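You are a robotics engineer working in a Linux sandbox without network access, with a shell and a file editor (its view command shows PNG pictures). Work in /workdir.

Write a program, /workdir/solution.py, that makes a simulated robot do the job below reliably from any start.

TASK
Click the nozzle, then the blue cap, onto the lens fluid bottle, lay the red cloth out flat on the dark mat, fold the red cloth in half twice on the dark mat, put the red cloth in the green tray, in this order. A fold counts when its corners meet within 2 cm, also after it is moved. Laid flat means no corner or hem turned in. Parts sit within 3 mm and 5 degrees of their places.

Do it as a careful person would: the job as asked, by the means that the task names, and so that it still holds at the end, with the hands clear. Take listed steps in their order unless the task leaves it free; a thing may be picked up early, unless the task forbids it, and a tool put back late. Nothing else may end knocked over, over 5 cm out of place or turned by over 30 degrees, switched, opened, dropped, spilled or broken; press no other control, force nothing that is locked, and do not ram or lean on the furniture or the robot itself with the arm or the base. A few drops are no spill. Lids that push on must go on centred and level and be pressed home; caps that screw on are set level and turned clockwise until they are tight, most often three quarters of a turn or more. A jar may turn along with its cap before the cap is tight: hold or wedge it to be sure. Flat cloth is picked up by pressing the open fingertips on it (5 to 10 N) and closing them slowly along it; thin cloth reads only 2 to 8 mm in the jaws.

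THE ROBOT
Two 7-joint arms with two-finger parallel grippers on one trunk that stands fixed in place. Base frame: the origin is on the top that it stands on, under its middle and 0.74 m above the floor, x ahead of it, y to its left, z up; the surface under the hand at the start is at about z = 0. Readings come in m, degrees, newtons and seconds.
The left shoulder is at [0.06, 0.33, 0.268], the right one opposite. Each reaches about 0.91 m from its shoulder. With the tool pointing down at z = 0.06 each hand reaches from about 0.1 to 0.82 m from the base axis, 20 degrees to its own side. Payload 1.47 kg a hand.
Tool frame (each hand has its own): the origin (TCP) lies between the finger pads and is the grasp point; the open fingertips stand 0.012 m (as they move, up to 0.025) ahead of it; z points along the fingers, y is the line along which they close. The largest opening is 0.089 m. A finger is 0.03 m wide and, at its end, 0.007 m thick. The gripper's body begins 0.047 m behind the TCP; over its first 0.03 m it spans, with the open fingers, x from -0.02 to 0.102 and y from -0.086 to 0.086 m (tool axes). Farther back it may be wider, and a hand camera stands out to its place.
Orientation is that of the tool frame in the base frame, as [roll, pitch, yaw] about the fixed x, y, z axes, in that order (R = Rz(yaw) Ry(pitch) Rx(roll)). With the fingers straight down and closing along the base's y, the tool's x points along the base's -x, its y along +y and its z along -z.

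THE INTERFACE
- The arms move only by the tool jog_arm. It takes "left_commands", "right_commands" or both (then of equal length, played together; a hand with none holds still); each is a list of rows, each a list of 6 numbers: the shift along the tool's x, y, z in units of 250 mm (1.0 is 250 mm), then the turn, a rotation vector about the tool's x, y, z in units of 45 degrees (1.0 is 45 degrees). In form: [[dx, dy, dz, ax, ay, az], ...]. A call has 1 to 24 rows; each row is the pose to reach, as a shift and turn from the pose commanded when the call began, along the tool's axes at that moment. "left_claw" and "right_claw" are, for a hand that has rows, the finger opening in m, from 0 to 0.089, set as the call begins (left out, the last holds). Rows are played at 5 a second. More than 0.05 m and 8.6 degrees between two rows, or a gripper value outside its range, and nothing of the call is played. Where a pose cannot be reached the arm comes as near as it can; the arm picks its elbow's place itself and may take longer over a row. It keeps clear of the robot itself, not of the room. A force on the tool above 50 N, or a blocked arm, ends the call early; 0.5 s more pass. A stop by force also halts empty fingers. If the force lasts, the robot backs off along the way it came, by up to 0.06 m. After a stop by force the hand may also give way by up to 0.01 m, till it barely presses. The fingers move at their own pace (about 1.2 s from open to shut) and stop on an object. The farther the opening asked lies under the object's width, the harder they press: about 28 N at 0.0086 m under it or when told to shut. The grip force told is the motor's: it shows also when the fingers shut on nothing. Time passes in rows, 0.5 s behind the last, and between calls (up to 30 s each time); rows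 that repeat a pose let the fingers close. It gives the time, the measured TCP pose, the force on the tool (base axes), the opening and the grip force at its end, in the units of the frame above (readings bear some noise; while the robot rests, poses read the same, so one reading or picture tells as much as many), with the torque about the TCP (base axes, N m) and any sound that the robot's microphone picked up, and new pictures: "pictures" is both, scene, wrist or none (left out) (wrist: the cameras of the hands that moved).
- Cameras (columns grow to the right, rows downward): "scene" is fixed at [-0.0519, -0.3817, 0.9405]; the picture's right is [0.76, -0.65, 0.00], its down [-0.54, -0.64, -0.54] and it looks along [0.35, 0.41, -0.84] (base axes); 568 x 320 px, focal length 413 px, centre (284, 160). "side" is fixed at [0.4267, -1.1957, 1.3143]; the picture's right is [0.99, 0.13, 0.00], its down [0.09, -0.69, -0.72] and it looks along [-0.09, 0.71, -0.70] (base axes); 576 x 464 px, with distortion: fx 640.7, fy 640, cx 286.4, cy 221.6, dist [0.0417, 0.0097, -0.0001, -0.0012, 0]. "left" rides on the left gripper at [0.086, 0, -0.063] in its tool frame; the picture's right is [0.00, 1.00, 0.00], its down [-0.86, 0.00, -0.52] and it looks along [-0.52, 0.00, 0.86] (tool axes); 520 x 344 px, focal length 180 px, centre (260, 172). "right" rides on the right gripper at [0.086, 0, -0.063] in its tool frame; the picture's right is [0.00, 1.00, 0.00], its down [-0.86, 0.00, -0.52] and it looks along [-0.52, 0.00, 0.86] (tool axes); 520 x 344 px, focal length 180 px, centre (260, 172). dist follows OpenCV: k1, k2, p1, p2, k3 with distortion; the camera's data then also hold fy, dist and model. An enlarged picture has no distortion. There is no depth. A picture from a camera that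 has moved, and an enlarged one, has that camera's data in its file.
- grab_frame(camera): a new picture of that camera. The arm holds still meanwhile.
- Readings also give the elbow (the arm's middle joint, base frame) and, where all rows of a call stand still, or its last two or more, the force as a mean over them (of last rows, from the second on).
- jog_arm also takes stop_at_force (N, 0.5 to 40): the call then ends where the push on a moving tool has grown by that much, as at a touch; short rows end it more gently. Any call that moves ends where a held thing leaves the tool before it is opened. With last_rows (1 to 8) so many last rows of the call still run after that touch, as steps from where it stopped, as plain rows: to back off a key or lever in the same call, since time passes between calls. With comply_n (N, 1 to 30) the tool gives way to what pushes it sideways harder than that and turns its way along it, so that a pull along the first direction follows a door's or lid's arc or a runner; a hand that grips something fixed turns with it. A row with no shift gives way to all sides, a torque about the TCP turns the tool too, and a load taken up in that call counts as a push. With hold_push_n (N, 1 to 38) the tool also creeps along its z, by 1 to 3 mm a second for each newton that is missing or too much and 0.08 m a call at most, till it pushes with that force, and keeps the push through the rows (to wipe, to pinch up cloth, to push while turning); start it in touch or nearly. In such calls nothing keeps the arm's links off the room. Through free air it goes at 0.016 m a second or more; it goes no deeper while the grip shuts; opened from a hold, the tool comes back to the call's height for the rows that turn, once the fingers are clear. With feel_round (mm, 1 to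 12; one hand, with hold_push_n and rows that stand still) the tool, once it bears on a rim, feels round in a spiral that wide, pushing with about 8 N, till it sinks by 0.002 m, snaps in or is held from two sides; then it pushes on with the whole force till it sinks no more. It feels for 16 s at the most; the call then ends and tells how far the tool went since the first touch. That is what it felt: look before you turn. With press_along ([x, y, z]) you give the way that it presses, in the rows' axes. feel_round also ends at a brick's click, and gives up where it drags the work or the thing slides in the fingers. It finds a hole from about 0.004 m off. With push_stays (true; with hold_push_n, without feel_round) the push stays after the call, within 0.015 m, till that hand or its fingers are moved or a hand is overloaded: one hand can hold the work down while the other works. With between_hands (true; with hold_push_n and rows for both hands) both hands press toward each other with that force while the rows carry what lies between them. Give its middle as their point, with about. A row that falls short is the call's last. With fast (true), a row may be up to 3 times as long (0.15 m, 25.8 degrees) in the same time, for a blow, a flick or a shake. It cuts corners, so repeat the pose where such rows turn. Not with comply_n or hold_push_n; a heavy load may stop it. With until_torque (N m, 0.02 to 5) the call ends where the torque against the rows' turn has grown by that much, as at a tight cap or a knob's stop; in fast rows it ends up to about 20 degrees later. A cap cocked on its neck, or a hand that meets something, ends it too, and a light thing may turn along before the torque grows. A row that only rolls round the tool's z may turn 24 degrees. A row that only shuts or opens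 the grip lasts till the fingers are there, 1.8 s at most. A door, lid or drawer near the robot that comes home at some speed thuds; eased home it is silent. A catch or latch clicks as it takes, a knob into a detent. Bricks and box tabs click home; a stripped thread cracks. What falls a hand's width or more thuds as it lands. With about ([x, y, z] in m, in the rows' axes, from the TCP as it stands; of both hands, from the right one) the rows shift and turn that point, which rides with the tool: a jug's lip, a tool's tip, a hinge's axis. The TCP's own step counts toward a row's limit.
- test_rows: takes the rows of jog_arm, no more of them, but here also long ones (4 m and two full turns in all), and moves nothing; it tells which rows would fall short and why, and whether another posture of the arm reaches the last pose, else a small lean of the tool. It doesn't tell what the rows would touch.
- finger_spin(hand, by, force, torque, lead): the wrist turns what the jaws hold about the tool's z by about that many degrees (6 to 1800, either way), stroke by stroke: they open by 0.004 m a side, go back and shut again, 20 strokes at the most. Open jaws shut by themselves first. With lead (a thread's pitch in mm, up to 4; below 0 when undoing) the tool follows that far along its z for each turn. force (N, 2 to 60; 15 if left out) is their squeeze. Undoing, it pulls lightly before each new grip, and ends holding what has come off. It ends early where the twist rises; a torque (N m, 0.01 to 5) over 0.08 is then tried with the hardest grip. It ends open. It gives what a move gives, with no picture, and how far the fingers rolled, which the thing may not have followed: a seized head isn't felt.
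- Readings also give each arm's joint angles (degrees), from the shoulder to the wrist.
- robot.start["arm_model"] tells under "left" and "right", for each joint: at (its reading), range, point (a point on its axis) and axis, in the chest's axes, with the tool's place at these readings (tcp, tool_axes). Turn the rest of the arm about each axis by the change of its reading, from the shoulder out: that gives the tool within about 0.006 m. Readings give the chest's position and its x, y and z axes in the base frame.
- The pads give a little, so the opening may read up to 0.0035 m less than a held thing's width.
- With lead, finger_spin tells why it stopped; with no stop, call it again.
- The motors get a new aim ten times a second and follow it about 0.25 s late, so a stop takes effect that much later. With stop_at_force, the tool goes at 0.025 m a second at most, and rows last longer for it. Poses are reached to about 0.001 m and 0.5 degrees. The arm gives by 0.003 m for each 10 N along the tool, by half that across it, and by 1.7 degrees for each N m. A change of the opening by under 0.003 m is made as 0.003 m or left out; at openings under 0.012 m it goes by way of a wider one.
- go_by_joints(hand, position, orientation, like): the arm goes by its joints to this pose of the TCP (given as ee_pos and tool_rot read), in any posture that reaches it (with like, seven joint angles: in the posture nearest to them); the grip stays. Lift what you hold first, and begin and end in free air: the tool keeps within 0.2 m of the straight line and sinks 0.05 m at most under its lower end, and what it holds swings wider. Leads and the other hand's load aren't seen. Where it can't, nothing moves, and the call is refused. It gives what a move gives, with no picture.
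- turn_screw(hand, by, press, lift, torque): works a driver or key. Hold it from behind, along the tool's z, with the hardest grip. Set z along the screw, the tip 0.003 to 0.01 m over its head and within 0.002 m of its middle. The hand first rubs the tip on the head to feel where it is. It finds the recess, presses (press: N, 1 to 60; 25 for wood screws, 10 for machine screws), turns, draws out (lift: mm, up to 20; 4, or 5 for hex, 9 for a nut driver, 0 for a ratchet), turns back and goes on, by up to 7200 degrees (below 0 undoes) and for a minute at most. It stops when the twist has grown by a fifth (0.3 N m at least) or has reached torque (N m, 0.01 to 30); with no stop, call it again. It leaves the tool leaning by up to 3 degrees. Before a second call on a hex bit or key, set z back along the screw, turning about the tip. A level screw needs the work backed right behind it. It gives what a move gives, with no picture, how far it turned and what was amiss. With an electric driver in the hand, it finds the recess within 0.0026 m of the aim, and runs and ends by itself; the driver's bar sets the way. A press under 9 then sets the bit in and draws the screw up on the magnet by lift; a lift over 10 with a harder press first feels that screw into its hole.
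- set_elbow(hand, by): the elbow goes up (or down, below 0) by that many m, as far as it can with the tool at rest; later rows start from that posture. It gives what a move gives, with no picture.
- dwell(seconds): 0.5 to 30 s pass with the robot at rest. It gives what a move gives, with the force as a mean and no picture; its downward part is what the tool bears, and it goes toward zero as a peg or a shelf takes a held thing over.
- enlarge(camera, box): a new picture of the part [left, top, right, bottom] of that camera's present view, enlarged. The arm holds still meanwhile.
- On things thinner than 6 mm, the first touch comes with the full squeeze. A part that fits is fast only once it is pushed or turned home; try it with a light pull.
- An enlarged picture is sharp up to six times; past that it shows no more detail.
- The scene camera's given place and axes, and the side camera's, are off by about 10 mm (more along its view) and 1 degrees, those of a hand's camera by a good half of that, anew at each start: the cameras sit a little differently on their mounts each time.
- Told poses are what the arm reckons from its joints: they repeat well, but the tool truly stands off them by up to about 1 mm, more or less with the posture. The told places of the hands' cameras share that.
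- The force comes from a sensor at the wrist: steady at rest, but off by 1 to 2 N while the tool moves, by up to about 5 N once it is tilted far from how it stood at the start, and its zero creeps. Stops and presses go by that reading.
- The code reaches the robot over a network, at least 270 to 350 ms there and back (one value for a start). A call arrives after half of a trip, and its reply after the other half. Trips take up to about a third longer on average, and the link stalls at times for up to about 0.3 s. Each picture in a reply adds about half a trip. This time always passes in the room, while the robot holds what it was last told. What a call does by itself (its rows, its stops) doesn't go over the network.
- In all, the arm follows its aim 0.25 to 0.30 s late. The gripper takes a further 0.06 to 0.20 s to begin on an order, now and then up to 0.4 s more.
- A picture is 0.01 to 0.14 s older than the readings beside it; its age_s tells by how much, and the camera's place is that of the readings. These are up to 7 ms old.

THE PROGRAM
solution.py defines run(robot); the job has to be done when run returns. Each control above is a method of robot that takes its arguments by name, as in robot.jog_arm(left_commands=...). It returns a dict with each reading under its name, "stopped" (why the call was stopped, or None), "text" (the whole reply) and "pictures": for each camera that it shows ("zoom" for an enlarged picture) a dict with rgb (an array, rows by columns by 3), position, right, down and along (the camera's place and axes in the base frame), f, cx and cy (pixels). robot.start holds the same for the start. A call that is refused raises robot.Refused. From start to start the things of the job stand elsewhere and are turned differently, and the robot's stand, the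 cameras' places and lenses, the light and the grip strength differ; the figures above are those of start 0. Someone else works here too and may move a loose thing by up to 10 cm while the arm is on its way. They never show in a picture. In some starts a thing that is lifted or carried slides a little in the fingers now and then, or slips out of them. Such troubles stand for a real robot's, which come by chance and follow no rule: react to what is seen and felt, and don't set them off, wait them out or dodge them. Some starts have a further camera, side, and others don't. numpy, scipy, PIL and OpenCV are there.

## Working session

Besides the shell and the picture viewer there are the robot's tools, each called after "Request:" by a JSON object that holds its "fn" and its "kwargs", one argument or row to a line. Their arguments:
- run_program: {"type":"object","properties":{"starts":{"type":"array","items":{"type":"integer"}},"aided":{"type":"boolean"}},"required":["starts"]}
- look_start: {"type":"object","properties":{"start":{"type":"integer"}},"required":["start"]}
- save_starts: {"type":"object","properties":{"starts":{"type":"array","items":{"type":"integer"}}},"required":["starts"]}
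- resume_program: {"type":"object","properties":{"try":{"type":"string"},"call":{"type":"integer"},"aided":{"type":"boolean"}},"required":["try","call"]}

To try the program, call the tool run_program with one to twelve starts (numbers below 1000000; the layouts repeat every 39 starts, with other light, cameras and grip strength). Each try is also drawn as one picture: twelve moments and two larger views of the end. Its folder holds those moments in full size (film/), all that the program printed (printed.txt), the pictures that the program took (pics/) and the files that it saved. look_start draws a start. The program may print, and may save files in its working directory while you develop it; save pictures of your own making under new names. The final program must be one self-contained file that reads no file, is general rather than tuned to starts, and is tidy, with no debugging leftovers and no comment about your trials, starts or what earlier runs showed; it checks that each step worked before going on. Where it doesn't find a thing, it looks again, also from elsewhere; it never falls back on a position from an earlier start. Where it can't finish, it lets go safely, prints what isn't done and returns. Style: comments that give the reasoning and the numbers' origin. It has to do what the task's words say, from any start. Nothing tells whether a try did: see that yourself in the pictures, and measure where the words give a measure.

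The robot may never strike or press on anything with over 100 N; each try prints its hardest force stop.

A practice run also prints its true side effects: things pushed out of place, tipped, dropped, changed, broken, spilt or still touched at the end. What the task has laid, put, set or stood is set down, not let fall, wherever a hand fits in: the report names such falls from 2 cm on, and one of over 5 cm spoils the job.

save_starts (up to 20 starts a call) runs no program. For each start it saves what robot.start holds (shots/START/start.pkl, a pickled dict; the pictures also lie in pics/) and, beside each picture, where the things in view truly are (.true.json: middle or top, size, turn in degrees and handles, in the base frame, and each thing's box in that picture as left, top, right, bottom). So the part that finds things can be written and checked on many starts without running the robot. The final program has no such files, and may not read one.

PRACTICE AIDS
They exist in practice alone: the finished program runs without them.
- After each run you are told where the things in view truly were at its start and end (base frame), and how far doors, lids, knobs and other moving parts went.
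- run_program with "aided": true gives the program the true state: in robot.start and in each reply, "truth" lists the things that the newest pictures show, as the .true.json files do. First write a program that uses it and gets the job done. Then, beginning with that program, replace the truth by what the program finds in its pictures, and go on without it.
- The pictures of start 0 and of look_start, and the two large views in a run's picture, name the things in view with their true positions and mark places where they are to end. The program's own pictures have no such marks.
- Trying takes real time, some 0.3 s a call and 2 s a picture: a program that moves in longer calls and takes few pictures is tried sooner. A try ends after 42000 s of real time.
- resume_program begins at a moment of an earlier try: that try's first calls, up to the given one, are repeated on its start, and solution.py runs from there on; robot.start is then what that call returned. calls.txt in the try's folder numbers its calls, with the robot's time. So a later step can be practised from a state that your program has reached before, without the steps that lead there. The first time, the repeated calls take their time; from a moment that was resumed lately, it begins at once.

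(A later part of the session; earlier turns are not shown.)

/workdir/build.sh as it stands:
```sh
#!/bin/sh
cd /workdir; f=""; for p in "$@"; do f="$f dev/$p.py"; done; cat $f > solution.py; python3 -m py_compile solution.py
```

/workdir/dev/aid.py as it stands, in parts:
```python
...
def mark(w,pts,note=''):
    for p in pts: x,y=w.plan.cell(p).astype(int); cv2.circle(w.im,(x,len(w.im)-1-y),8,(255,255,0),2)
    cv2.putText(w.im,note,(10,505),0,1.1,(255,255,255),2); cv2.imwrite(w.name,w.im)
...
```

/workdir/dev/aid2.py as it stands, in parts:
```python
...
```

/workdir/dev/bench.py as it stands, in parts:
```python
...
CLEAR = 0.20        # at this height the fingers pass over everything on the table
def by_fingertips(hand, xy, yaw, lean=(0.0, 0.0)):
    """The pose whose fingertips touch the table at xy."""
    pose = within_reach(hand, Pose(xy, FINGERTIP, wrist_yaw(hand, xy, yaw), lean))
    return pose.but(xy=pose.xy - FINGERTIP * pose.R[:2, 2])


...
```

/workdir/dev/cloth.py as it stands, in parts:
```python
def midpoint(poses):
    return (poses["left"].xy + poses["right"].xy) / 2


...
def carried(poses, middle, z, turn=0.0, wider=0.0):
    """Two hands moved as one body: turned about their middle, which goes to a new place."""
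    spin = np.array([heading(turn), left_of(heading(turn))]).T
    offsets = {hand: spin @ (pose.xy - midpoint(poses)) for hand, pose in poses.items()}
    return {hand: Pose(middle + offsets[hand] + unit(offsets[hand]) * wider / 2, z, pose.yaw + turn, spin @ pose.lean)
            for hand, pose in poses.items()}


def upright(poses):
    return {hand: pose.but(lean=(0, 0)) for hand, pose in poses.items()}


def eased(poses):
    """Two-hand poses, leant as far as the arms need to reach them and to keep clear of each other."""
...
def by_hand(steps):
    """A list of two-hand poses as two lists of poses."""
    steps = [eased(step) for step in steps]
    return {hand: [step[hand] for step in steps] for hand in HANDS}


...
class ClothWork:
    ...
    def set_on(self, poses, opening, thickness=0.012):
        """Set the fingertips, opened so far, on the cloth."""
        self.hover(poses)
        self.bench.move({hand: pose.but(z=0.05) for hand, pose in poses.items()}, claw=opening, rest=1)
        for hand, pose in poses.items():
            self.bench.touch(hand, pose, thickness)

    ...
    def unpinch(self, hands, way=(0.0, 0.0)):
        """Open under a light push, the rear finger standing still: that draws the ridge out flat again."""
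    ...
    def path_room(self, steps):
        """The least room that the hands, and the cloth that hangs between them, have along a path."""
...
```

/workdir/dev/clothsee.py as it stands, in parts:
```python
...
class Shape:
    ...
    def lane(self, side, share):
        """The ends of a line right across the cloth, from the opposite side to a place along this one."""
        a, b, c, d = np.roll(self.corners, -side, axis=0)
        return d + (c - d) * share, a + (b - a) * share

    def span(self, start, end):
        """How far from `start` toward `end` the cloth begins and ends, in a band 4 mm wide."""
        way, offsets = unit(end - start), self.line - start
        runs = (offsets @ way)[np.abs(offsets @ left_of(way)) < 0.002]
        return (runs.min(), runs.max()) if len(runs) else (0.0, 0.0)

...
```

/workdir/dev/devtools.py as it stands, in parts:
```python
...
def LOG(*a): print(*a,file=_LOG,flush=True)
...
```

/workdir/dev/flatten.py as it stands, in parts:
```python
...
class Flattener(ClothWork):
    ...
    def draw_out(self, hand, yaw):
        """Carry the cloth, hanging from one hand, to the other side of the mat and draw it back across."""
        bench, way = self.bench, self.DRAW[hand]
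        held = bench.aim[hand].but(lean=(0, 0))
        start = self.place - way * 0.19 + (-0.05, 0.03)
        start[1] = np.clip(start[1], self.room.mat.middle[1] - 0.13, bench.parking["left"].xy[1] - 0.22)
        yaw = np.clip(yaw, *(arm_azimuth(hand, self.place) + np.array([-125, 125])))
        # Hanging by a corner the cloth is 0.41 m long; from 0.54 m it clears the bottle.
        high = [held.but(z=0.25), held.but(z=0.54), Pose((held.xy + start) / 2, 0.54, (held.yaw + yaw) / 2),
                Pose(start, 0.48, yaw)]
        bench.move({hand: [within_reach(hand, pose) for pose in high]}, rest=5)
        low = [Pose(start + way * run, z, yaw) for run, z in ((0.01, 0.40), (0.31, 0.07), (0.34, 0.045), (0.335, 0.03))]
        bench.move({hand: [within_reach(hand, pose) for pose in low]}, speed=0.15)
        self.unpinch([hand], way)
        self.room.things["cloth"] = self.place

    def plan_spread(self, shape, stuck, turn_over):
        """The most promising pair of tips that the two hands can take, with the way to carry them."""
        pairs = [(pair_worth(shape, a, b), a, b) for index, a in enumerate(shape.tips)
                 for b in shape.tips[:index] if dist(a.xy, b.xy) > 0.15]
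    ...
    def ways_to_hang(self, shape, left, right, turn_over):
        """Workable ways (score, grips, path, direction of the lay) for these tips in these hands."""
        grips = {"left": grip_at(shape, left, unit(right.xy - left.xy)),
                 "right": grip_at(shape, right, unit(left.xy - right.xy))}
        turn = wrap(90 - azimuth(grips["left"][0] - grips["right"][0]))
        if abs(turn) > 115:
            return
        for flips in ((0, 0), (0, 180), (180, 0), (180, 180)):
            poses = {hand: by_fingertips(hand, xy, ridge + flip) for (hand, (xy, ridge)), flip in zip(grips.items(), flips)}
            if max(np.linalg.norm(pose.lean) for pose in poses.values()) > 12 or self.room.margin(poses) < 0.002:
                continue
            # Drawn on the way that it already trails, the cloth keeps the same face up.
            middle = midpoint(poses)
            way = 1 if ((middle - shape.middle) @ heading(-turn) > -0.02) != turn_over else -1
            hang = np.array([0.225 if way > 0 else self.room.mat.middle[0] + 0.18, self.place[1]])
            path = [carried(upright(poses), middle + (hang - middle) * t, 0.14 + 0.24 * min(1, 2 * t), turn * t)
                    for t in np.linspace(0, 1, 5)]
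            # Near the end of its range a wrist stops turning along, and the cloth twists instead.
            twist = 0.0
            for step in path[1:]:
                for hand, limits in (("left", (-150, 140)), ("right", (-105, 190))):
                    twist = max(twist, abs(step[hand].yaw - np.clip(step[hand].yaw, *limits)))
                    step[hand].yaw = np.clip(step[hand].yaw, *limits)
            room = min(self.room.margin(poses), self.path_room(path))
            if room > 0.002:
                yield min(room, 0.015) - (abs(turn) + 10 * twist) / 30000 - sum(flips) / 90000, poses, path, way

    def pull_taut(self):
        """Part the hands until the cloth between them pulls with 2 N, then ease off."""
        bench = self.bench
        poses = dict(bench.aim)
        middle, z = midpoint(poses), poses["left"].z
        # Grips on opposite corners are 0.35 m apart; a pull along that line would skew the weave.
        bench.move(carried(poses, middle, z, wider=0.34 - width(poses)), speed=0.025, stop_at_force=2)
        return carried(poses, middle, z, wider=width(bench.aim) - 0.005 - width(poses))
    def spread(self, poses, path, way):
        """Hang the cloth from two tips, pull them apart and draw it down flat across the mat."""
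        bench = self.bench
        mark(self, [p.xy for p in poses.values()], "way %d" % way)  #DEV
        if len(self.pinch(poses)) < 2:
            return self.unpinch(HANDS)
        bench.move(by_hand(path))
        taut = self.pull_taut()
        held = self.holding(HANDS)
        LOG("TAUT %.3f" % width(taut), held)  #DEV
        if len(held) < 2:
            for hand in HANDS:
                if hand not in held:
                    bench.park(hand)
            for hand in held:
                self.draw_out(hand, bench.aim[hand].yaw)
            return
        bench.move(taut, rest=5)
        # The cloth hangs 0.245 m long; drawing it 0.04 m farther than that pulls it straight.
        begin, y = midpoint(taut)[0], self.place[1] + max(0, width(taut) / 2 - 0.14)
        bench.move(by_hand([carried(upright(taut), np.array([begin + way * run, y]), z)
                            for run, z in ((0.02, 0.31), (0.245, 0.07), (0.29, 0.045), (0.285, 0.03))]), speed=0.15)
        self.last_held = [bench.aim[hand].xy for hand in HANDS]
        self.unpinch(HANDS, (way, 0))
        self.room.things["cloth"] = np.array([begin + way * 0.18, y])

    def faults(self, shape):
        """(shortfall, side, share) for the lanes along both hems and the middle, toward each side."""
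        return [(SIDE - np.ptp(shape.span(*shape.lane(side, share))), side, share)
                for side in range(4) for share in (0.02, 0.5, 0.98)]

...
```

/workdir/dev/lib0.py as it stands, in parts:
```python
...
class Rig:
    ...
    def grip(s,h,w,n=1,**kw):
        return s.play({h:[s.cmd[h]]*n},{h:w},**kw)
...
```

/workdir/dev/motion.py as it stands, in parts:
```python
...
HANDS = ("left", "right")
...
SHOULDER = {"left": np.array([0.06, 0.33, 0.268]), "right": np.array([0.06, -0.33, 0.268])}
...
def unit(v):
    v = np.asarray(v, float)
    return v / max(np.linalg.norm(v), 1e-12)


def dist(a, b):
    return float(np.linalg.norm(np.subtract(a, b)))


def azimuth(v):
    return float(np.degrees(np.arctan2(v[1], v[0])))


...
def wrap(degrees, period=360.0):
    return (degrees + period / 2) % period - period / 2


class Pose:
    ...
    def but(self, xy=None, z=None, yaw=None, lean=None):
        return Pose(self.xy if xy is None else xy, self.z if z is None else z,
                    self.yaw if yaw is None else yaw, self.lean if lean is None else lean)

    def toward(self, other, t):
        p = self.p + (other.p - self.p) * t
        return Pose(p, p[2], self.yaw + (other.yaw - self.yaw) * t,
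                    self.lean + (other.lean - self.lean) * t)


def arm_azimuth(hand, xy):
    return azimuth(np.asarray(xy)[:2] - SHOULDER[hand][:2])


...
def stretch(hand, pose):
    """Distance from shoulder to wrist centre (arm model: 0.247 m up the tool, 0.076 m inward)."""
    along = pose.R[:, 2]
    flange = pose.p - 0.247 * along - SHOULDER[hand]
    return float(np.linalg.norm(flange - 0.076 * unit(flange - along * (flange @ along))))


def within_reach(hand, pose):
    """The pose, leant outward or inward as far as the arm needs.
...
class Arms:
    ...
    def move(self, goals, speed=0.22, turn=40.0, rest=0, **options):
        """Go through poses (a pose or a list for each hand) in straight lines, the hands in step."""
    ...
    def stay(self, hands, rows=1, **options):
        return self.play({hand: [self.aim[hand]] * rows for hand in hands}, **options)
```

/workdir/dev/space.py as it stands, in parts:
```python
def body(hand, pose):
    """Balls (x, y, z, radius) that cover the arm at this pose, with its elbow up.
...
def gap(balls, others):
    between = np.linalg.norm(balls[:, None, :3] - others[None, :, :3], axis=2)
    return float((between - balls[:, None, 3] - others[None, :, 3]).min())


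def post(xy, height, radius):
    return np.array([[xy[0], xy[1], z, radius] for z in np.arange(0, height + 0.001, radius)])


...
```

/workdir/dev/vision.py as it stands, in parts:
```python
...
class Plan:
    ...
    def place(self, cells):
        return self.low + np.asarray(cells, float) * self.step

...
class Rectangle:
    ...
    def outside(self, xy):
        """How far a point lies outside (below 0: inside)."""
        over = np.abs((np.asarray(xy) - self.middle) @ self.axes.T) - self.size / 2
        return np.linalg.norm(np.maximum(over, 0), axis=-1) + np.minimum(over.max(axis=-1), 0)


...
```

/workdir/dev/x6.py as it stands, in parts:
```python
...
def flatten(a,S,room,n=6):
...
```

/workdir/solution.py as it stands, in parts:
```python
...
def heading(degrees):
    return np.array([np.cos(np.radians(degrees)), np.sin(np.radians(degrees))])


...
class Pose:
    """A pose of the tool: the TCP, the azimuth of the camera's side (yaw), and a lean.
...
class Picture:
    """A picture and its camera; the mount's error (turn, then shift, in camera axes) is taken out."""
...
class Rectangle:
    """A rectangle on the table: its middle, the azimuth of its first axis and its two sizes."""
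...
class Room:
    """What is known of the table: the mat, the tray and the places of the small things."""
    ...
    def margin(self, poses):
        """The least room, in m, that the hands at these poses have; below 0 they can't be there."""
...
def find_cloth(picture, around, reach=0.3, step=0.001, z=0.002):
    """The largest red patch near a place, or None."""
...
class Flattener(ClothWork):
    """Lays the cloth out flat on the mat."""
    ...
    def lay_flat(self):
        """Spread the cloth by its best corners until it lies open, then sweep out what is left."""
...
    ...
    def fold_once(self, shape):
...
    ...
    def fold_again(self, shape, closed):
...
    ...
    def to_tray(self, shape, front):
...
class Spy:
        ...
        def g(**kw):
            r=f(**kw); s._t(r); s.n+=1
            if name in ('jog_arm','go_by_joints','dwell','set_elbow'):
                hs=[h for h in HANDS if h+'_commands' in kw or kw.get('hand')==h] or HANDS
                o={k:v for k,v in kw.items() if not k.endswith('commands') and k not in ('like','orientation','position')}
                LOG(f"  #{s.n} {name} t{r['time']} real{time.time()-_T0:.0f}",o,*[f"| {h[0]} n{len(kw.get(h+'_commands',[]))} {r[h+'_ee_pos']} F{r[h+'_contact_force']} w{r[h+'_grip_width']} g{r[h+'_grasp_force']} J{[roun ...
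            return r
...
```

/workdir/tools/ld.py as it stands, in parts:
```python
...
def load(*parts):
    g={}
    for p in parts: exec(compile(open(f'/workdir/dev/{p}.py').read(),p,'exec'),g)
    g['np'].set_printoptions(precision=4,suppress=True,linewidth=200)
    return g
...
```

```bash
        return False

    def sweep(self, pin, start, end):
        """Hold the cloth down with one hand and slide the other's fingertips over it. False if they can't."""
        bench, way, options = self.bench, unit(end - start), []
        for hand in HANDS:
            for lean, side, turn in np.ndindex(3, 2, 4):
                poses = {hand: by_fingertips(hand, start, azimuth(way) + 90 + 180 * side, way * 12 * lean),
                         OTHER[hand]: by_fingertips(OTHER[hand], pin, azimuth(way) + 90 * turn)}
                last = within_reach(hand, poses[hand].but(xy=poses[hand].xy + end - start))
                room = min(self.room.margin(poses), self.room.margin({**poses, hand: last}))
                options.append((min(room, 0.015) - strain(poses), room, hand, poses, last))
        _, room, hand, poses, last = max(options, key=lambda option: option[0])
        LOG("SWEEP room %.3f" % room, hand, start, end)  #DEV
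        if room < 0:
            return False
        mark(self, [start, end], "sweep")  #DEV
        self.set_on(poses, 0.012)
        bench.stay([OTHER[hand]], 3, hold_push_n=8)
        bench.stay([hand], 2, hold_push_n=3)
        bench.move({hand: last.but(z=bench.aim[hand].z)}, speed=0.04, rest=1, hold_push_n=3)
        self.withdraw(HANDS)
        return True

    def square_up(self, shape):
        """Pull the shorter diagonal out: a woven cloth keeps a skew, which would part the folded corners."""
        diagonals = np.linalg.norm(shape.corners[:2] - shape.corners[2:], axis=1)
        LOG("SKEW", diagonals)  #DEV
        if np.ptp(diagonals) < 0.006:
            return False
        ends = shape.corners[int(np.argmin(diagonals))::2]
        for a, b in (ends, ends[::-1]):
            way = unit(b - a)
            if self.sweep(a + way * 0.04, b - way * 0.04, b + way * (np.ptp(diagonals) / 2 + V.pick("over", (0.003, 0.008)) - 0.04)):
                return True
        return False
E
cat > dev/fold.py <<'E'


class Folder(ClothWork):
    """Folds the flat cloth twice and takes it to the tray.

    Each fold pinches the middle line at both ends and lifts it: the halves then hang face to face,
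    corner on corner, and are drawn down onto the mat together.
    """

    def fold_path(self, poses, ridge, end, low=0.034):
        """Two-hand poses that lift a pinched ridge, turn it to an azimuth and lay it down at `end`."""
        way, turn, middle = heading(ridge - 90), wrap(ridge - bearing(poses)), midpoint(poses)
        hang = [carried(poses, middle + (end - way * 0.235 - middle) * t, 0.20, turn * t) for t in np.linspace(0, 1, 4)]
        # Pairs of the distance before the ridge's last place and the height of the TCP.
        lay = ((0.235, 0.19), (0.225, 0.16), (0.16, 0.14), (0.03, low + 0.016), (0.015, low))
        return hang, [carried(poses, end - way * before, z, turn) for before, z in lay]

    def lay_fold(self, poses, ridge, end, low):
        bench, way = self.bench, heading(ridge - 90)
        hang, lay = self.fold_path(poses, ridge, end, low)
        bench.move(by_hand(hang + lay[:1]), speed=0.1, turn=25, rest=3)
        offsets(self, "hung", way)  #DEV
        for n in range(LAYS):
            if n:
                bench.move(by_hand([carried(lay[-1], end - way * 0.10, 0.12), carried(lay[-1], end - way * 0.16, 0.19), lay[0]]), speed=0.15, rest=2)
            bench.move(by_hand(lay[1:]), speed=0.12, rest=1)
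            offsets(self, "laid%d" % n, way)  #DEV
        # Going on a little with the jaws ajar, the rear finger brushes the ridge down.
        bench.stay(HANDS, 2, claw=0.022)
        bench.move(by_hand([carried(lay[-1], end + way * 0.015, low + 0.004), carried(lay[-1], end + way * 0.02, CLEAR)]), speed=0.08)
        offsets(self, "released", way)  #DEV
        self.room.things["cloth"] = end - way * SIDE / 4
        return way

    def strip_places(self):
        """Ridge azimuths and places for the first fold that keep the strip on the mat and free, best first."""
        mat, places = self.room.mat, []
        # The strip is left aslant, so that for the second fold the hands stand side by side.
        for ridge in (105, 115, 125, 133):
            for middle in mat.middle + np.mgrid[-0.04:0.09:0.02, -0.09:0.08:0.02].reshape(2, -1).T:
                strip = Rectangle(middle, ridge, (SIDE, SIDE / 2))
                rim = np.linspace(strip.corners(), np.roll(strip.corners(), 1, axis=0), 6)
                if mat.outside(rim).max() < -0.015 and self.room.tray.outside(rim).min() > 0.025 \
                        and strip.outside(self.room.things["bottle"]) > 0.06:
                    places.append((dist(middle, (0.41, 0.14)) + abs(ridge - 125) / 300, ridge, middle))
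        return [(ridge, middle + heading(ridge - 90) * SIDE / 4) for _, ridge, middle in sorted(places, key=lambda p: p[0])]

    def plan_strip(self, shape, bias):
        """Grips, ridge azimuth and place for the first fold, or None."""
        grips = []
        for side in range(4):
            start, end = shape.lane(side, 0.5)
            across = unit(end - start)
            first, last = shape.span(start, end)
            ends = [start + across * run + left_of(across) * bias for run in (last - 0.015, first + 0.015)]
            for flips in ((0, 180), (180, 180), (0, 0), (180, 0)):
                poses = {hand: by_fingertips(hand, xy, azimuth(across) + flip) for hand, xy, flip in zip(HANDS, ends, flips)}
                if abs(wrap(azimuth(across) - 115)) < 70 and self.room.margin(poses) > 0.002:
                    grips.append(poses)
        for ridge, end in self.strip_places():
            for poses in sorted(grips, key=lambda poses: abs(wrap(bearing(poses) - ridge))):
                hang, lay = self.fold_path(poses, ridge, end)
                if self.path_room([lay[-1], lay[0], lay[2], hang[0]]) > 0.004:
                    return poses, ridge, end
        return None

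    def fold_once(self, shape):
        """Fold the flat cloth to a strip; returns the direction of its closed edge, or None."""
        plan = self.plan_strip(shape, V.pick("bias1", (0.0, 0.004)))
        if plan is None:
            return None
        poses, ridge, end = plan
        LOG("FOLD1", ridge, end, round(bearing(poses))); sort_corners(self, shape, poses)  #DEV
        mark(self, [p.xy for p in poses.values()], "fold1")  #DEV
        if len(self.gather(poses, *V.pick("grip1", ((0.05, 0.03), (0.064, 0.035))))) < 2:
            self.unpinch(HANDS)
            return None
        self.bench.move(carried(poses, midpoint(poses), 0.10), speed=0.1, rest=1)
        return self.lay_fold(carried(poses, midpoint(poses), 0.10, wider=0.003), ridge, end, 0.034)

    def plan_packet(self, poses):
        """Ridge azimuth and place for the second fold, so that the packet faces a free way to the tray."""
        mat, tray, options = self.room.mat, self.room.tray, []
        for ridge in range(-10, 50, 5):
            way = heading(ridge - 90)
            for middle in mat.middle + np.mgrid[-0.10:0.14:0.03, -0.15:0.12:0.03].reshape(2, -1).T:
                packet = Rectangle(middle, ridge, (SIDE / 2, SIDE / 2))
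                end, course = middle + way * SIDE / 4, azimuth(tray.middle - middle)
                route = np.linspace(middle - way * 0.12, tray.middle, 12)
                if mat.outside(packet.corners()).max() > -0.015 or tray.outside(end) < 0.09 or mat.outside(route[0]) > 0:
                    continue
                near = np.linalg.norm(route - self.room.things["bottle"], axis=1).min()
                cost = abs(wrap(course - azimuth(way))) + 0.5 * abs(wrap(course - tray.yaw, 90)) \
                    + 40 * dist(middle, tray.middle) + 2000 * max(0, 0.14 - near) + 1.3 * max(0, 25 - ridge)
                options.append((cost, ridge, end))
        for cost, ridge, end in sorted(options, key=lambda option: option[0]):
            hang, lay = self.fold_path(poses, ridge, end)
            if self.path_room(lay[::2] + hang) > 0.002:
                LOG("PACKET cost %.0f" % cost, ridge, end, "turn %.0f" % wrap(azimuth(tray.middle - end) - ridge + 90))  #DEV
                return ridge, end
        return None

    def fold_again(self, shape, closed):
        """Fold the strip to a packet; returns the direction of the new closed edge, or None."""
        side = max(range(4), key=lambda side: unit(np.diff(shape.lane(side, 0.5), axis=0)[0]) @ closed)
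        start, end = shape.lane(side, 0.5)
        across = unit(end - start)
        first, last = shape.span(start, end)
        start = start + left_of(across) * V.pick("bias2", (0.0, 0.004))
        inside, options = V.pick("inside", (0.016, 0.022)), []
        for lean, flip in np.ndindex(6, 2):
            # The hands stand only 0.11 m apart, so they lean away from each other.
            poses = {"left": by_fingertips("left", start + across * (last - 0.015), azimuth(across), -across * (4 + 4 * lean)),
                     "right": by_fingertips("right", start + across * (first + inside), azimuth(across) + 180 * flip, across * (1 + lean))}
            room = self.room.margin(poses)
            options.append((min(room, 0.008) - lean / 1000 + flip / 2000, room, poses))
        _, room, poses = max(options, key=lambda option: option[0])
        plan = self.plan_packet(poses)
        LOG("FOLD2", "room %.3f" % room, "lean", [p.lean.round() for p in poses.values()], "ridge %.0f" % azimuth(across), "width %.3f" % (last - first)); sort_corners(self, shape, poses)  #DEV
        if room < -0.003 or plan is None:
            return None
        mark(self, [p.xy for p in poses.values()], "fold2")  #DEV
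        if len(self.gather(poses, V.pick("op2", (0.06, 0.069)), V.pick("draw2", (0.028, 0.038)))) < 2:
            self.unpinch(HANDS)
            return None
        self.bench.move(carried(poses, midpoint(poses), 0.085), speed=0.08, rest=1)
        offsets(self, "tent", -left_of(across)); keep(self, "right", "tent")  #DEV
        return self.lay_fold(poses, *plan, 0.04)

    def to_tray(self, shape, front):
        """Take the packet by the middle of its closed edge and draw it low over the tray's rim."""
        bench, tray, hand = self.bench, self.room.tray, "right"
        side = max(range(4), key=lambda side: unit(np.diff(shape.lane(side, 0.5), axis=0)[0]) @ front)
        back, edge = shape.lane(side, 0.5)
        front = unit(edge - back)
        first, last = shape.span(back, edge)
        # One finger stands on the mat, so that all four layers are caught.
        opening, grip = 0.045, back + front * (last - 0.0165)
        pose = max((by_fingertips(hand, grip, azimuth(front) + turn, -front * 6) for turn in (90, -90)),
                   key=lambda pose: min(self.room.margin({hand: pose}),
                                        self.room.margin({hand: pose.but(xy=tray.middle + front * 0.05, z=0.06)})))
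        mark(self, [grip], "tray")  #DEV
        self.set_on({hand: pose}, opening, 0.018)
        bench.stay([hand], 3, hold_push_n=7)
        # The inner finger stays where it is, so the layers don't slide on each other.
        for gap_now in np.linspace(opening, 0.0055, 5)[1:]:
            bench.move({hand: pose.but(xy=pose.xy - front * (opening - gap_now) / 2, z=bench.aim[hand].z)},
                       rest=1, hold_push_n=7, claw=gap_now)
        if not self.shut([hand]):
            self.unpinch([hand])
            return False
        offsets(self, "edge", front)  #DEV
        start = bench.aim[hand]
        way = unit(tray.middle - start.xy)
        end = tray.middle + way * ((start.xy - back) @ front - first) / 2 - way * 0.012
        turn, path = wrap(azimuth(way) - azimuth(front)), []
        for xy in np.linspace(start.xy, end, 16)[1:]:
            run = dist(xy, start.xy)
            top = np.interp(tray.outside(xy), (-0.1, -0.04), (0.05, 0.10)) if (xy - tray.middle) @ way < 0 else 0.05
            path.append(within_reach(hand, Pose(xy, min(start.z + run * 0.6, top), start.yaw + turn * (1 - np.exp(-run / 0.1)))))
        path[-1] = path[-1].but(z=0.042)
        bench.move({hand: path}, speed=0.06, rest=1)
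        offsets(self, "in", way)  #DEV
        bench.stay([hand], 2, claw=0.022)
        clear = path[-1].but(xy=end + way * 0.015, z=0.05)
        bench.move({hand: [clear, within_reach(hand, clear.but(z=CLEAR))]}, speed=0.1)
        offsets(self, "left", way)  #DEV
        self.room.things["cloth"] = tray.middle
        return True
E
cat > dev/aid2.py <<'E'
ORDER=[None]
def true_now(w):
    b=w.bench; b.note(b.robot.grab_frame(camera='scene')); return b.robot.truth['red cloth']
def sort_corners(w,sh,poses):
    u=heading(bearing(poses)); e=-left_of(u); C=sh.C[:,:2]-midpoint(poses)
    if np.ptp(C@u)>0.2: ORDER[0]=sorted(range(4),key=lambda k:(C[k]@u<0,C[k]@e<0)); ORDER[1:]=[1]   # frontL backL frontR backR
    else:
        bottom=(ORDER[0][0],ORDER[0][2]); ORDER[0]=sorted(range(4),key=lambda k:(C[k]@e<0,(k not in bottom)==(C[k]@e>0))); ORDER[1:]=[2]  # outer front, inner front, ...
    LOG('OFF before',ORDER[1],'e',(C[ORDER[0]]@e*1000).round().tolist(),'u',(C[ORDER[0]]@u*1000).round().tolist())
def offsets(w,tag,way):
    t=true_now(w); C=np.array(t['own_corners'])[ORDER[0]]; b=w.bench; P=C[:,:2]-(b.aim['right'].xy if tag in('edge','in','left') else midpoint(b.aim))
    sp=spread_of(C) if ORDER[1]==2 else max(dist(C[0],C[1]),dist(C[2],C[3]))
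    LOG('OFF',tag,ORDER[1],'e',(P@way*1000).round().tolist(),'u',(P@left_of(way)*1000).round().tolist(),'z',(C[:,2]*1000).round().tolist(),'top',t['top_z'],'spread',round(sp*1000))
E
cat > dev/r8.py <<'E'
def run(robot):
    global DEEP
    b=setup(robot); fl=Flattener(b); fo=Folder(b); LOG('PLACE',fl.place); DEEP=V.pick('deep',(0.032,0.045)); out=[]
    for cycle in range(CYCLES):
        if time.time()-_T0>LIMIT: break
        try:
            n0=COUNT[0]; sh=fl.lay_flat(); LOG('STAGE flat',COUNT[0]-n0); out.append('flat%d'%(COUNT[0]-n0))
            closed=fo.fold_once(sh)
            if closed is None: LOG('STAGE fold1 none'); out.append('none1'); fl.fetch(fl.view(tag='x')); continue
            sh=fo.view(tag='strip'); LOG('STAGE fold1')
            if not (0.115<sh.sides.min() and np.sort(sh.sides)[1]<0.17 and np.sort(sh.sides)[2]>0.26): out.append('badstrip'); continue
            front=fo.fold_again(sh,closed)
            if front is None: LOG('STAGE fold2 none'); out.append('none2'); continue
            sh=fo.view(tag='packet'); LOG('STAGE fold2 spread %.0f'%(1000*spread_of(sh.C))); out.append('P%.0f'%(1000*spread_of(sh.C)))
            if sh.sides.max()>0.19: continue
            ok=fo.to_tray(sh,front)
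            sh=fo.view(tag='tray'); T=b.robot.truth['green tray']; LOG('STAGE tray',ok,'spread %.0f'%(1000*spread_of(sh.C)),'traymoved %.3f'%dist(T['centre'][:2],b.room.tray.middle)); out.append('T%.0f'%(1000*spread_of(sh.C)))
            b.room.tray=Rectangle(T['centre'][:2],T['yaw'],(0.222,0.222))
        except (Failed,robot.Refused) as e: LOG('EXC',repr(e)[:300]); out.append('EXC'); b.stay(HANDS,claw=0.05); fl.withdraw(HANDS)
        except Exception: LOG('EXC',traceback.format_exc()); out.append('BUG'); break
    print(*out)
CYCLES=3; LIMIT=2200; ROUNDS=16; LAYS=2
E
./build.sh motion vision space clothsee bench cloth flatten fold devtools aid aid2 r8; cat tools/t_plan.py | head -40
```

```text
import sys,json,glob,time,os
os.chdir('/tmp'); g={}; exec(open('/workdir/solution.py').read(),g); globals().update(g)
out=[]; g['LOG']=lambda *a:out.append(' '.join(map(str,a)))
for s in range(39):
    T={}
    for f in glob.glob(f'/workdir/shots/{s}/pics/*.true.json'):
        for t in json.load(open(f))['things']: T[t['name']]=t
    class B: pass
    b=B(); r=b.room=Room(); r.mat=Rectangle(T['dark mat']['top'][:2],0,(0.45,0.5)); r.tray=Rectangle(T['green tray']['centre'][:2],T['green tray']['yaw'],(0.222,0.222)); r.things=dict(bottle=np.array(T['lens fluid bottle']['centre'][:2]),cloth=0)
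    w=ClothWork(b); out.clear(); t0=time.time()
    sh=B(); sh.corners=Rectangle(w.place,0,(.29,.29)).corners()
    class Stop(Exception): pass
    def hov(p): raise Stop
    w.hover=hov
    try: w.fold_once(sh)
    except Stop: pass
    if not out: print(s,'NO FOLD1'); continue
    ridge=int(out[0].split()[1]); end=np.array(out[0].split('[')[1].split(']')[0].split(),float); u=heading(ridge-90); mid=end-u*0.0725
    poses={'left':by_fingertips('left',mid+u*0.06,ridge-90,-u*12),'right':by_fingertips('right',mid-u*0.058,ridge+90)}
    poses=eased(poses); w.plan_packet(poses)
    print(s,(w.place-r.mat.middle).round(2),out[0],'strip',(mid-r.mat.middle).round(2),'m2 %.3f'%r.margin(poses),out[1:],'%.1fs'%(time.time()-t0))
```

```bash
cd /workdir && cat > tools/dry.py <<'E'
import sys,json,glob,time,os,pickle,collections
os.chdir('/tmp'); g={}; exec(open('/workdir/solution.py').read(),g); globals().update(g)
out=[]; g['LOG']=lambda *a:out.append(' '.join(map(str,a)))
for n in ('mark','offsets','sort_corners','keep'): g[n]=lambda *a,**k:None
g['DEEP']=0.04
class Dry(Bench):
    def __init__(s,start):
        T={}
        for f in glob.glob(f'/workdir/shots/{start%39}/pics/*.true.json'):
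            for t in json.load(open(f))['things']: T[t['name']]=t
        r=s.room=Room(); r.mat=Rectangle(T['dark mat']['top'][:2],0,(0.45,0.5)); r.tray=Rectangle(T['green tray']['centre'][:2],T['green tray']['yaw'],(0.222,0.222)); r.things=dict(bottle=np.array(T['lens fluid bottle']['centre'][:2]),cloth=0)
        s.parking={'left':Pose((0.26,max(0.48,r.mat.middle[1]+0.36)),0.28,10),'right':Pose((0.33,-0.27),0.30,0)}; s.aim=dict(s.parking); s.worst=1; s.reading=collections.defaultdict(float)
    def play(s,paths,claw=None,**o):
        for i in range(0,len(next(iter(paths.values()))),2):
            m=s.room.margin({**s.aim,**{h:p[i] for h,p in paths.items()}})
            if m<s.worst: s.worst=m; s.at={h:(p[i].p.round(2),round(p[i].yaw)) for h,p in paths.items()}
        for h,p in paths.items(): s.aim[h]=p[-1]
        return True
    def go(s,h,p): s.aim[h]=p
    def touch(s,h,p,t=0): s.aim[h]=p
    def opening(s,h): return 0.002
if __name__=='__main__':
  for f in sorted(glob.glob('/workdir/runs/%s*/data.pkl'%sys.argv[1])):
    st=int(f.split('start')[1].split('/')[0]); row=[]
    for d in pickle.load(open(f,'rb')):
        if 'mid' not in d: continue
        sh=find_cloth(Picture(d['pic'],d['mount']),d['mid'],0.26); C=np.array(d['truth']['own_corners'])
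        for t in sh.tips: q=np.linalg.norm(C[:,:2]-t.xy,axis=1); t.k=int(np.argmin(q)) if q.min()<0.011 else None
        b=Dry(st); fl=Flattener(b); fo=Folder(b); out.clear(); t0=time.time()
        if d['tag']=='strip': r='F2' if fo.fold_again(sh,heading(35)) is not None else 'noF2'
        elif d['tag']=='packet': r='T' if fo.to_tray(sh,heading(-60)) else 'noT'
        elif d['tag']=='flat':
            it=iter([sh]); fl.view=lambda tag:next(it)
            try: fl.lay_flat(); r='F1' if fo.fold_once(sh) is not None else 'noF1'
            except StopIteration:
                p=[l for l in out if l.startswith(('PAIR','SWEEP'))]; r=('sw' if p[-1].startswith('SW') else 'p'+''.join(x[0] for x in p[-1].split()[1:3])+('o' if 'True' in p[-1] else '')) if p else 'fetch'
        else: continue
        row.append('%.2f:%s%s'%(d['truth']['lies_open'],r,'(%d)'%(b.worst*1000) if b.worst<-0.005 else ''))
        if b.worst<-0.02 and len(sys.argv)>2: print('    ',row[-1],b.at)
    print(st,*row)
E
time python3 tools/dry.py 023 v
```

```text
     0.63:p21(-28) {'left': (array([0.25, 0.36, 0.03]), 85), 'right': (array([0.25, 0.03, 0.03]), -105)}
     0.34:p21(-28) {'left': (array([0.25, 0.36, 0.03]), 103), 'right': (array([0.25, 0.03, 0.03]), -105)}
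     0.35:p21(-28) {'left': (array([0.25, 0.36, 0.03]), -78), 'right': (array([0.25, 0.03, 0.03]), -105)}
118 0.29:fetch 0.43:p03 0.63:p21(-28) 0.48:p1N 0.43:p10 0.40:p10 0.34:p12(-6) 0.36:p1N 0.34:p21(-28) 0.35:p21(-28)
122 0.28:fetch(-7) 0.41:fetch 0.63:pN0 0.82:sw 0.79:sw 0.81:p1N(-6) 0.89:p12 0.85:sw 0.97:F1 0.49:F2
     0.57:pN2(-28) {'left': (array([0.25, 0.36, 0.03]), 93), 'right': (array([0.25, 0.03, 0.03]), -105)}
     0.28:T(-26) {'right': (array([ 0.55, -0.22,  0.05]), 40)}
157 0.29:fetch 0.44:p0N 0.57:pN2(-28) 0.76:p03 0.94:sw 0.96:F1(-7) 0.50:F2 0.28:T(-26)
     0.90:p10(-37) {'left': (array([0.64, 0.31, 0.16]), 159), 'right': (array([0.33, 0.33, 0.16]), 166)}
161 0.28:fetch(-7) 0.44:p10 0.71:p30 0.97:p21 0.90:sw 0.90:p10(-37) 0.91:p21 0.88:p21 0.91:p21 0.90:p21
     0.40:p32(-28) {'left': (array([0.25, 0.36, 0.03]), 89), 'right': (array([0.25, 0.03, 0.03]), -105)}
40 0.29:fetch 0.46:p0N 0.67:p10 0.80:sw 0.86:pN0 0.68:pN2(-9) 0.40:p32(-28) 0.42:p2N 0.45:p0N 0.55:p0N
     0.29:fetch(-24) {'right': (array([ 0.37, -0.08,  0.03]), -36)}
41 0.29:fetch(-24) 0.32:pN1 0.51:p21(-6) 0.62:p21 0.40:p2N 0.41:p3N 0.43:pN3(-8) 0.64:pNN(-6) 0.72:p1N(-6) 0.71:p2N
     0.31:fetch(-40) {'right': (array([ 0.38, -0.01,  0.03]), -72)}
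     0.94:p10o(-22) {'left': (array([0.3 , 0.33, 0.03]), 92), 'right': (array([ 0.3 , -0.01,  0.03]), -91)}
     0.96:p10o(-23) {'left': (array([0.3 , 0.32, 0.03]), 90), 'right': (array([ 0.3 , -0.01,  0.03]), -90)}
42 0.31:fetch(-40) 0.30:pN1(-9) 0.46:pN2(-16) 0.45:p3N(-9) 0.77:sw 0.72:p10 0.95:p10o(-18) 0.94:p10o(-22) 0.96:p10o(-23) 0.93:sw
44 0.28:fetch(-7) 0.41:pN0 0.77:p30 0.92:p12 0.97:sw 0.98:sw 0.98:sw 0.97:sw 0.95:sw 0.94:sw
47 0.31:fetch 0.34:pN0 0.53:p10 0.94:sw 0.95:sw 0.92:p03 0.95:sw 0.97:sw 0.98:F1 0.51:F2 0.28:T
65 0.31:fetch 0.29:pNN 0.44:pNN 0.76:sw 0.53:pN0 0.93:sw 0.96:sw 0.80:p0N 0.44:pN0 0.49:pN0
     0.94:p10(-25) {'left': (array([0.24, 0.37, 0.03]), 79), 'right': (array([0.24, 0.03, 0.03]), -88)}
79 0.29:fetch 0.59:p03 0.93:sw 0.97:F1(-8) 0.92:sw 0.94:p10(-25) 0.97:sw 0.49:F2
83 0.28:fetch(-7) 0.50:p10 0.70:pN0 0.77:p30 0.92:p21 0.93:sw 0.97:F1 0.50:F2 0.30:T
real	0m26.116s
user	0m25.742s
sys	0m0.667s
```

```bash
cd /workdir && cat > /tmp/e.py <<'E'
import sys; sys.path.insert(0,'/workdir/tools')
from dry import *
b=Dry(118)
for x in (0.30,0.27,0.25,0.225):
  for y in (0.25,0.33,0.36):
    p=within_reach('left',Pose((x,y),0.03,85)); own=body('left',p)
    print(x,y,p.lean.round(),'stretch %.3f'%stretch('left',p),'post %.3f'%gap(own[:9],post(SHOULDER['left'],0.27,0.065)),'m %.3f'%b.room.margin({'left':p}))
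print(b.room.things,b.room.mat.middle)
E
python3 /tmp/e.py; python3 - <<'E'
import pickle; print(pickle.load(open('/workdir/shots/0/start.pkl','rb'))['arm_model']['left'])
E
```

```text
0.3 0.25 [0. 0.] stretch 0.177 post 0.104 m 0.039
0.3 0.33 [0. 0.] stretch 0.164 post 0.089 m 0.026
0.3 0.36 [0. 0.] stretch 0.166 post 0.093 m 0.028
0.27 0.25 [-2.  1.] stretch 0.158 post 0.079 m 0.020
0.27 0.33 [-6.  0.] stretch 0.161 post 0.066 m 0.023
0.27 0.36 [-6. -1.] stretch 0.163 post 0.070 m 0.025
0.25 0.25 [-6.  2.] stretch 0.157 post 0.066 m 0.019
0.25 0.33 [-10.   0.] stretch 0.159 post 0.051 m 0.021
0.25 0.36 [-10.  -2.] stretch 0.161 post 0.056 m 0.023
0.225 0.25 [-11.   5.] stretch 0.162 post 0.052 m 0.024
0.225 0.33 [-16.   0.] stretch 0.161 post 0.035 m 0.015
0.225 0.36 [-14.  -3.] stretch 0.155 post 0.037 m 0.017
{'bottle': array([ 0.261, -0.082]), 'cloth': 0} [0.355 0.23 ]
{'at': [26.07, 5.01, 10.69, 108.56, -0.96, 66.5, -142.95], 'range': [[-175.0, 175.0], [-116.0, 118.0], [-175.0, 175.0], [-3.0, 181.0], [-175.0, 175.0], [-95.0, 178.0], [-175.0, 175.0]], 'point': [[0.06, 0.33, 0.0], [0.06, 0.33, 0.0], [0.083, 0.3188, 0.2919], [0.1249, 0.2874, 0.2874], [0.4008, 0.0803, 0.222], [0.4008, 0.0803, 0.222], [0.4614, 0.0344, 0.125]], 'axis': [[0.0, 0.0, -1.0], [0.4395, 0.8983, 0.0], [-0.0784, 0.0384, -0.9962], [0.5978, 0.8015, -0.0162], [-0.7313, 0.5535, 0.3984], [0.6032, 0.7976, -0.0008], [0.0002, 0.0008, 1.0]], 'slides': [False, False, False, False, False, False, False], 'tcp': [0.4613, 0.0342, -0.0248], 'tool_axes': [[-1.0, 0.001, 0.0002], [0.001, 1.0, -0.0008], [-0.0002, -0.0008, -1.0]]}
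```

```bash
cd /workdir && python3 - <<'E'
s=open('dev/flatten.py').read()
s=s.replace('''                    for t in np.linspace(0, 1, 5)]
            # Near''','''                    for t in np.linspace(0, 1, 7)]
            # Near''')
s=s.replace('''            if room > 0.002:
                yield min(room, 0.015) - (abs(turn) + 10 * twist) / 30000 - sum(flips) / 90000, poses, path, way
''','''            if room > 0.002:
                room = min(room, 0.015) + min(self.path_room(self.lay_path(path[-1], way, self.place[1])[-1:]), 0) / 2
                yield room - (abs(turn) + 10 * twist) / 30000 - sum(flips) / 90000, poses, path, way

    @staticmethod
    def lay_path(poses, way, y):
        """The cloth hangs 0.245 m long; drawing it 0.04 m farther than that pulls it straight."""
        return [carried(upright(poses), np.array([midpoint(poses)[0] + way * run, y]), z)
                for run, z in ((0.02, 0.31), (0.245, 0.07), (0.29, 0.045), (0.285, 0.03))]
''')
a=s.index("        # The cloth hangs 0.245 m long; drawing it 0.04 m farther than that pulls it straight.\n        begin"); b=s.index("    def faults(")
s=s[:a]+'''        lays = [self.lay_path(taut, way, self.place[1] + aside) for aside in np.arange(0, 0.09, 0.01)]
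        lay = max(lays, key=lambda lay: min(self.path_room(lay[1:]), 0.008))
        bench.move(by_hand(lay), speed=0.15)
        self.last_held = [bench.aim[hand].xy for hand in HANDS]
        self.unpinch(HANDS, (way, 0))
        self.room.things["cloth"] = midpoint(lay[-1]) - (way * 0.11, 0)

'''+s[b:]
a=s.index("        start = self.place - way * 0.19"); b=s.index("        self.unpinch([hand], way)")
s=s[:a]+'''        yaw = np.clip(yaw, *(arm_azimuth(hand, self.place) + np.array([-125, 125])))
        middle = self.room.mat.middle
        ends = [Pose(self.place + way * 0.15 + (-0.05, 0.03 + aside), 0.03, yaw) for aside in np.arange(0, 0.08, 0.01)]
        end = max(ends, key=lambda end: min(self.room.margin({hand: within_reach(hand, end.but(xy=end.xy + way * 0.02))}), 0.008)).xy
        start = end - way * 0.335
        start[1] = np.clip(start[1], middle[1] - 0.13, bench.parking["left"].xy[1] - 0.22)
        # Hanging by a corner the cloth is 0.41 m long; from 0.54 m it clears the bottle.
        high = [held.but(z=0.25), held.but(z=0.54), Pose((held.xy + start) / 2, 0.54, (held.yaw + yaw) / 2),
                Pose(start, 0.48, yaw)]
        bench.move({hand: [within_reach(hand, pose) for pose in high]}, rest=5)
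        low = [Pose(start + way * 0.01, 0.40, yaw)] + [Pose(end + way * run, z, yaw) for run, z in ((-0.025, 0.07), (0.005, 0.045), (0, 0.03))]
        bench.move({hand: [within_reach(hand, pose) for pose in low]}, speed=0.15)
'''+s[b:]
open('dev/flatten.py','w').write(s)
s=open('dev/fold.py').read()
a=s.index("    def to_tray(")
s=s[:a]+'''    def tray_path(self, grip, front, length):
        """Poses that draw a packet, held at its front and so long behind the grip, low over the tray's rim."""
        tray, way = self.room.tray, unit(self.room.tray.middle - grip.xy)
        turn, path = wrap(azimuth(way) - azimuth(front)), []
        for xy in np.linspace(grip.xy, tray.middle + way * (length / 2 - 0.008), 16)[1:]:
            # Lower than 0.08 m the packet snags on the rim and takes the light tray along.
            run, coming = dist(xy, grip.xy), (xy - tray.middle) @ way < 0
            z = min(0.05 + run * 0.6, np.interp(tray.outside(xy), (-0.1, -0.04), (0.05, 0.10)) if coming else 0.05)
            path.append(within_reach("right", Pose(xy, z, grip.yaw + turn * (1 - np.exp(-run / 0.1)))))
        return path[:-1] + [path[-1].but(z=0.042)], way

    def to_tray(self, shape, front):
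        """Take the packet by the middle of its closed edge and draw it into the tray."""
        bench, hand = self.bench, "right"
        back, edge = max((shape.lane(side, 0.5) for side in range(4)), key=lambda lane: unit(lane[1] - lane[0]) @ front)
        front = unit(edge - back)
        first, last = shape.span(back, edge)
        # One finger stands on the mat, so that all four layers are caught.
        opening, options = 0.045, []
        for turn in (90, -90):
            pose = by_fingertips(hand, back + front * (last - 0.0165), azimuth(front) + turn, -front * 6)
            shut = pose.but(xy=pose.xy - front * (opening - 0.0055) / 2)
            path, way = self.tray_path(shut, front, (shut.xy - back) @ front - first)
            options.append((min(self.room.margin({hand: step}) for step in [pose] + path), pose, shut, path, way))
        room, pose, shut, path, way = max(options, key=lambda option: option[0])
        mark(self, [pose.xy], "tray"); LOG("TRAY room %.3f" % room)  #DEV
        self.set_on({hand: pose}, opening, 0.018)
        bench.stay([hand], 3, hold_push_n=7)
        # The inner finger stays where it is, so the layers don't slide on each other.
        for share in (0.25, 0.5, 0.75, 1.0):
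            bench.move({hand: pose.toward(shut, share).but(z=bench.aim[hand].z)},
                       rest=1, hold_push_n=7, claw=opening - share * (opening - 0.0055))
        if not self.shut([hand]):
            self.unpinch([hand])
            return False
        offsets(self, "edge", front)  #DEV
        bench.move({hand: path}, speed=0.06, rest=1)
        offsets(self, "in", way)  #DEV
        bench.stay([hand], 2, claw=0.022)
        clear = path[-1].but(xy=path[-1].xy + way * 0.015, z=0.05)
        bench.move({hand: [clear, within_reach(hand, clear.but(z=CLEAR))]}, speed=0.1)
        offsets(self, "left", way)  #DEV
        self.room.things["cloth"] = self.room.tray.middle
        return True
'''
s=s.replace('''        side = max(range(4), key=lambda side: unit(np.diff(shape.lane(side, 0.5), axis=0)[0]) @ closed)
        start, end = shape.lane(side, 0.5)
''','''        start, end = max((shape.lane(side, 0.5) for side in range(4)), key=lambda lane: unit(lane[1] - lane[0]) @ closed)
''')
open('dev/fold.py','w').write(s)
E
./build.sh motion vision space clothsee bench cloth flatten fold devtools aid aid2 r8; time python3 tools/dry.py 023 v
```

```text
118 0.29:fetch 0.43:p03 0.63:p21 0.48:p1N 0.43:p10 0.40:p10 0.34:p12(-6) 0.36:p1N 0.34:p21 0.35:p21
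122 0.28:fetch 0.41:fetch 0.63:pN0 0.82:sw 0.79:sw 0.81:p1N(-6) 0.89:p12 0.85:sw 0.97:F1 0.49:F2
     0.28:T(-29) {'right': (array([ 0.56, -0.22,  0.05]), 40)}
157 0.29:fetch 0.44:p0N 0.57:pN2 0.76:p03 0.94:sw 0.96:F1(-7) 0.50:F2 0.28:T(-29)
     0.90:p10(-37) {'left': (array([0.64, 0.31, 0.16]), 159), 'right': (array([0.33, 0.33, 0.16]), 166)}
161 0.28:fetch 0.44:p10 0.71:p30 0.97:p21 0.90:sw 0.90:p10(-37) 0.91:p21 0.88:p21 0.91:p21 0.90:p21
40 0.29:fetch 0.46:p0N 0.67:p10 0.80:sw 0.86:pN0 0.68:pN2 0.40:p32(-8) 0.42:p2N 0.45:p0N 0.55:p0N
41 0.29:fetch 0.32:pN1 0.51:p21 0.62:p21 0.40:p2N 0.41:p3N 0.43:pN3 0.64:pNN 0.72:p1N 0.71:p2N
42 0.31:fetch 0.30:pN1 0.46:pN2 0.45:p3N(-9) 0.77:sw 0.72:p10 0.95:p10o 0.94:p10o 0.96:p10o 0.93:sw
44 0.28:fetch 0.41:pN0 0.77:p30 0.92:p12 0.97:sw 0.98:sw 0.98:sw 0.97:sw 0.95:sw 0.94:sw
47 0.31:fetch 0.34:pN0 0.53:p10 0.94:sw 0.95:sw 0.92:p03 0.95:sw 0.97:sw 0.98:F1 0.51:F2 0.28:T
65 0.31:fetch 0.29:pNN 0.44:pNN 0.76:sw 0.53:pN0 0.93:sw 0.96:sw 0.80:p0N 0.44:pN0 0.49:pN0
79 0.29:fetch 0.59:p03 0.93:sw 0.97:F1(-8) 0.92:sw 0.94:p10 0.97:sw 0.49:F2
83 0.28:fetch 0.50:p10 0.70:pN0 0.77:p30 0.92:p21 0.93:sw 0.97:F1 0.50:F2 0.30:T
real	0m27.233s
user	0m27.202s
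sys	0m0.546s
```

```bash
cd /workdir && cat > /tmp/e.py <<'E'
import sys; sys.path.insert(0,'/workdir/tools')
from dry import *
d=[d for d in pickle.load(open('/workdir/runs/023_start161/data.pkl','rb')) if 'mid' in d][5]
sh=find_cloth(Picture(d['pic'],d['mount']),d['mid'],0.26)
for t in sh.tips: t.k=None
b=Dry(161); fl=Flattener(b); poses,path,way=fl.plan_spread(sh,False,False); print(way,b.room.mat.middle)
for st in [poses]+[eased(p) for p in path]: print({h:(p.p.round(2).tolist(),round(p.yaw),p.lean.round().tolist()) for h,p in st.items()},'%.3f'%b.room.margin(st),'%.3f'%gap(body('left',st['left']),body('right',st['right'])))
E
python3 /tmp/e.py
```

```text
-1 [0.405 0.18 ]
{'left': ([0.62, 0.31, 0.02], 159, [0.0, 0.0]), 'right': ([0.35, 0.33, 0.02], 166, [3.0, 7.0])} 0.007 0.010
{'left': ([0.62, 0.31, 0.14], 159, [0.0, 0.0]), 'right': ([0.35, 0.33, 0.14], 166, [4.0, 24.0])} 0.007 0.019
{'left': ([0.63, 0.33, 0.22], 140, [0.0, 0.0]), 'right': ([0.37, 0.28, 0.22], 182, [3.0, 14.0])} 0.008 0.008
{'left': ([0.64, 0.35, 0.3], 140, [0.0, 0.0]), 'right': ([0.4, 0.23, 0.3], 190, [3.0, 5.0])} 0.011 0.020
{'left': ([0.63, 0.36, 0.38], 140, [0.0, 0.0]), 'right': ([0.44, 0.18, 0.38], 190, [7.0, 10.0])} 0.015 0.090
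{'left': ([0.62, 0.37, 0.38], 140, [0.0, 0.0]), 'right': ([0.48, 0.14, 0.38], 190, [7.0, 7.0])} 0.026 0.117
{'left': ([0.6, 0.36, 0.38], 140, [0.0, 0.0]), 'right': ([0.53, 0.11, 0.38], 190, [10.0, 10.0])} 0.021 0.113
{'left': ([0.58, 0.35, 0.38], 140, [0.0, 0.0]), 'right': ([0.59, 0.09, 0.38], 190, [14.0, 11.0])} 0.016 0.116
```

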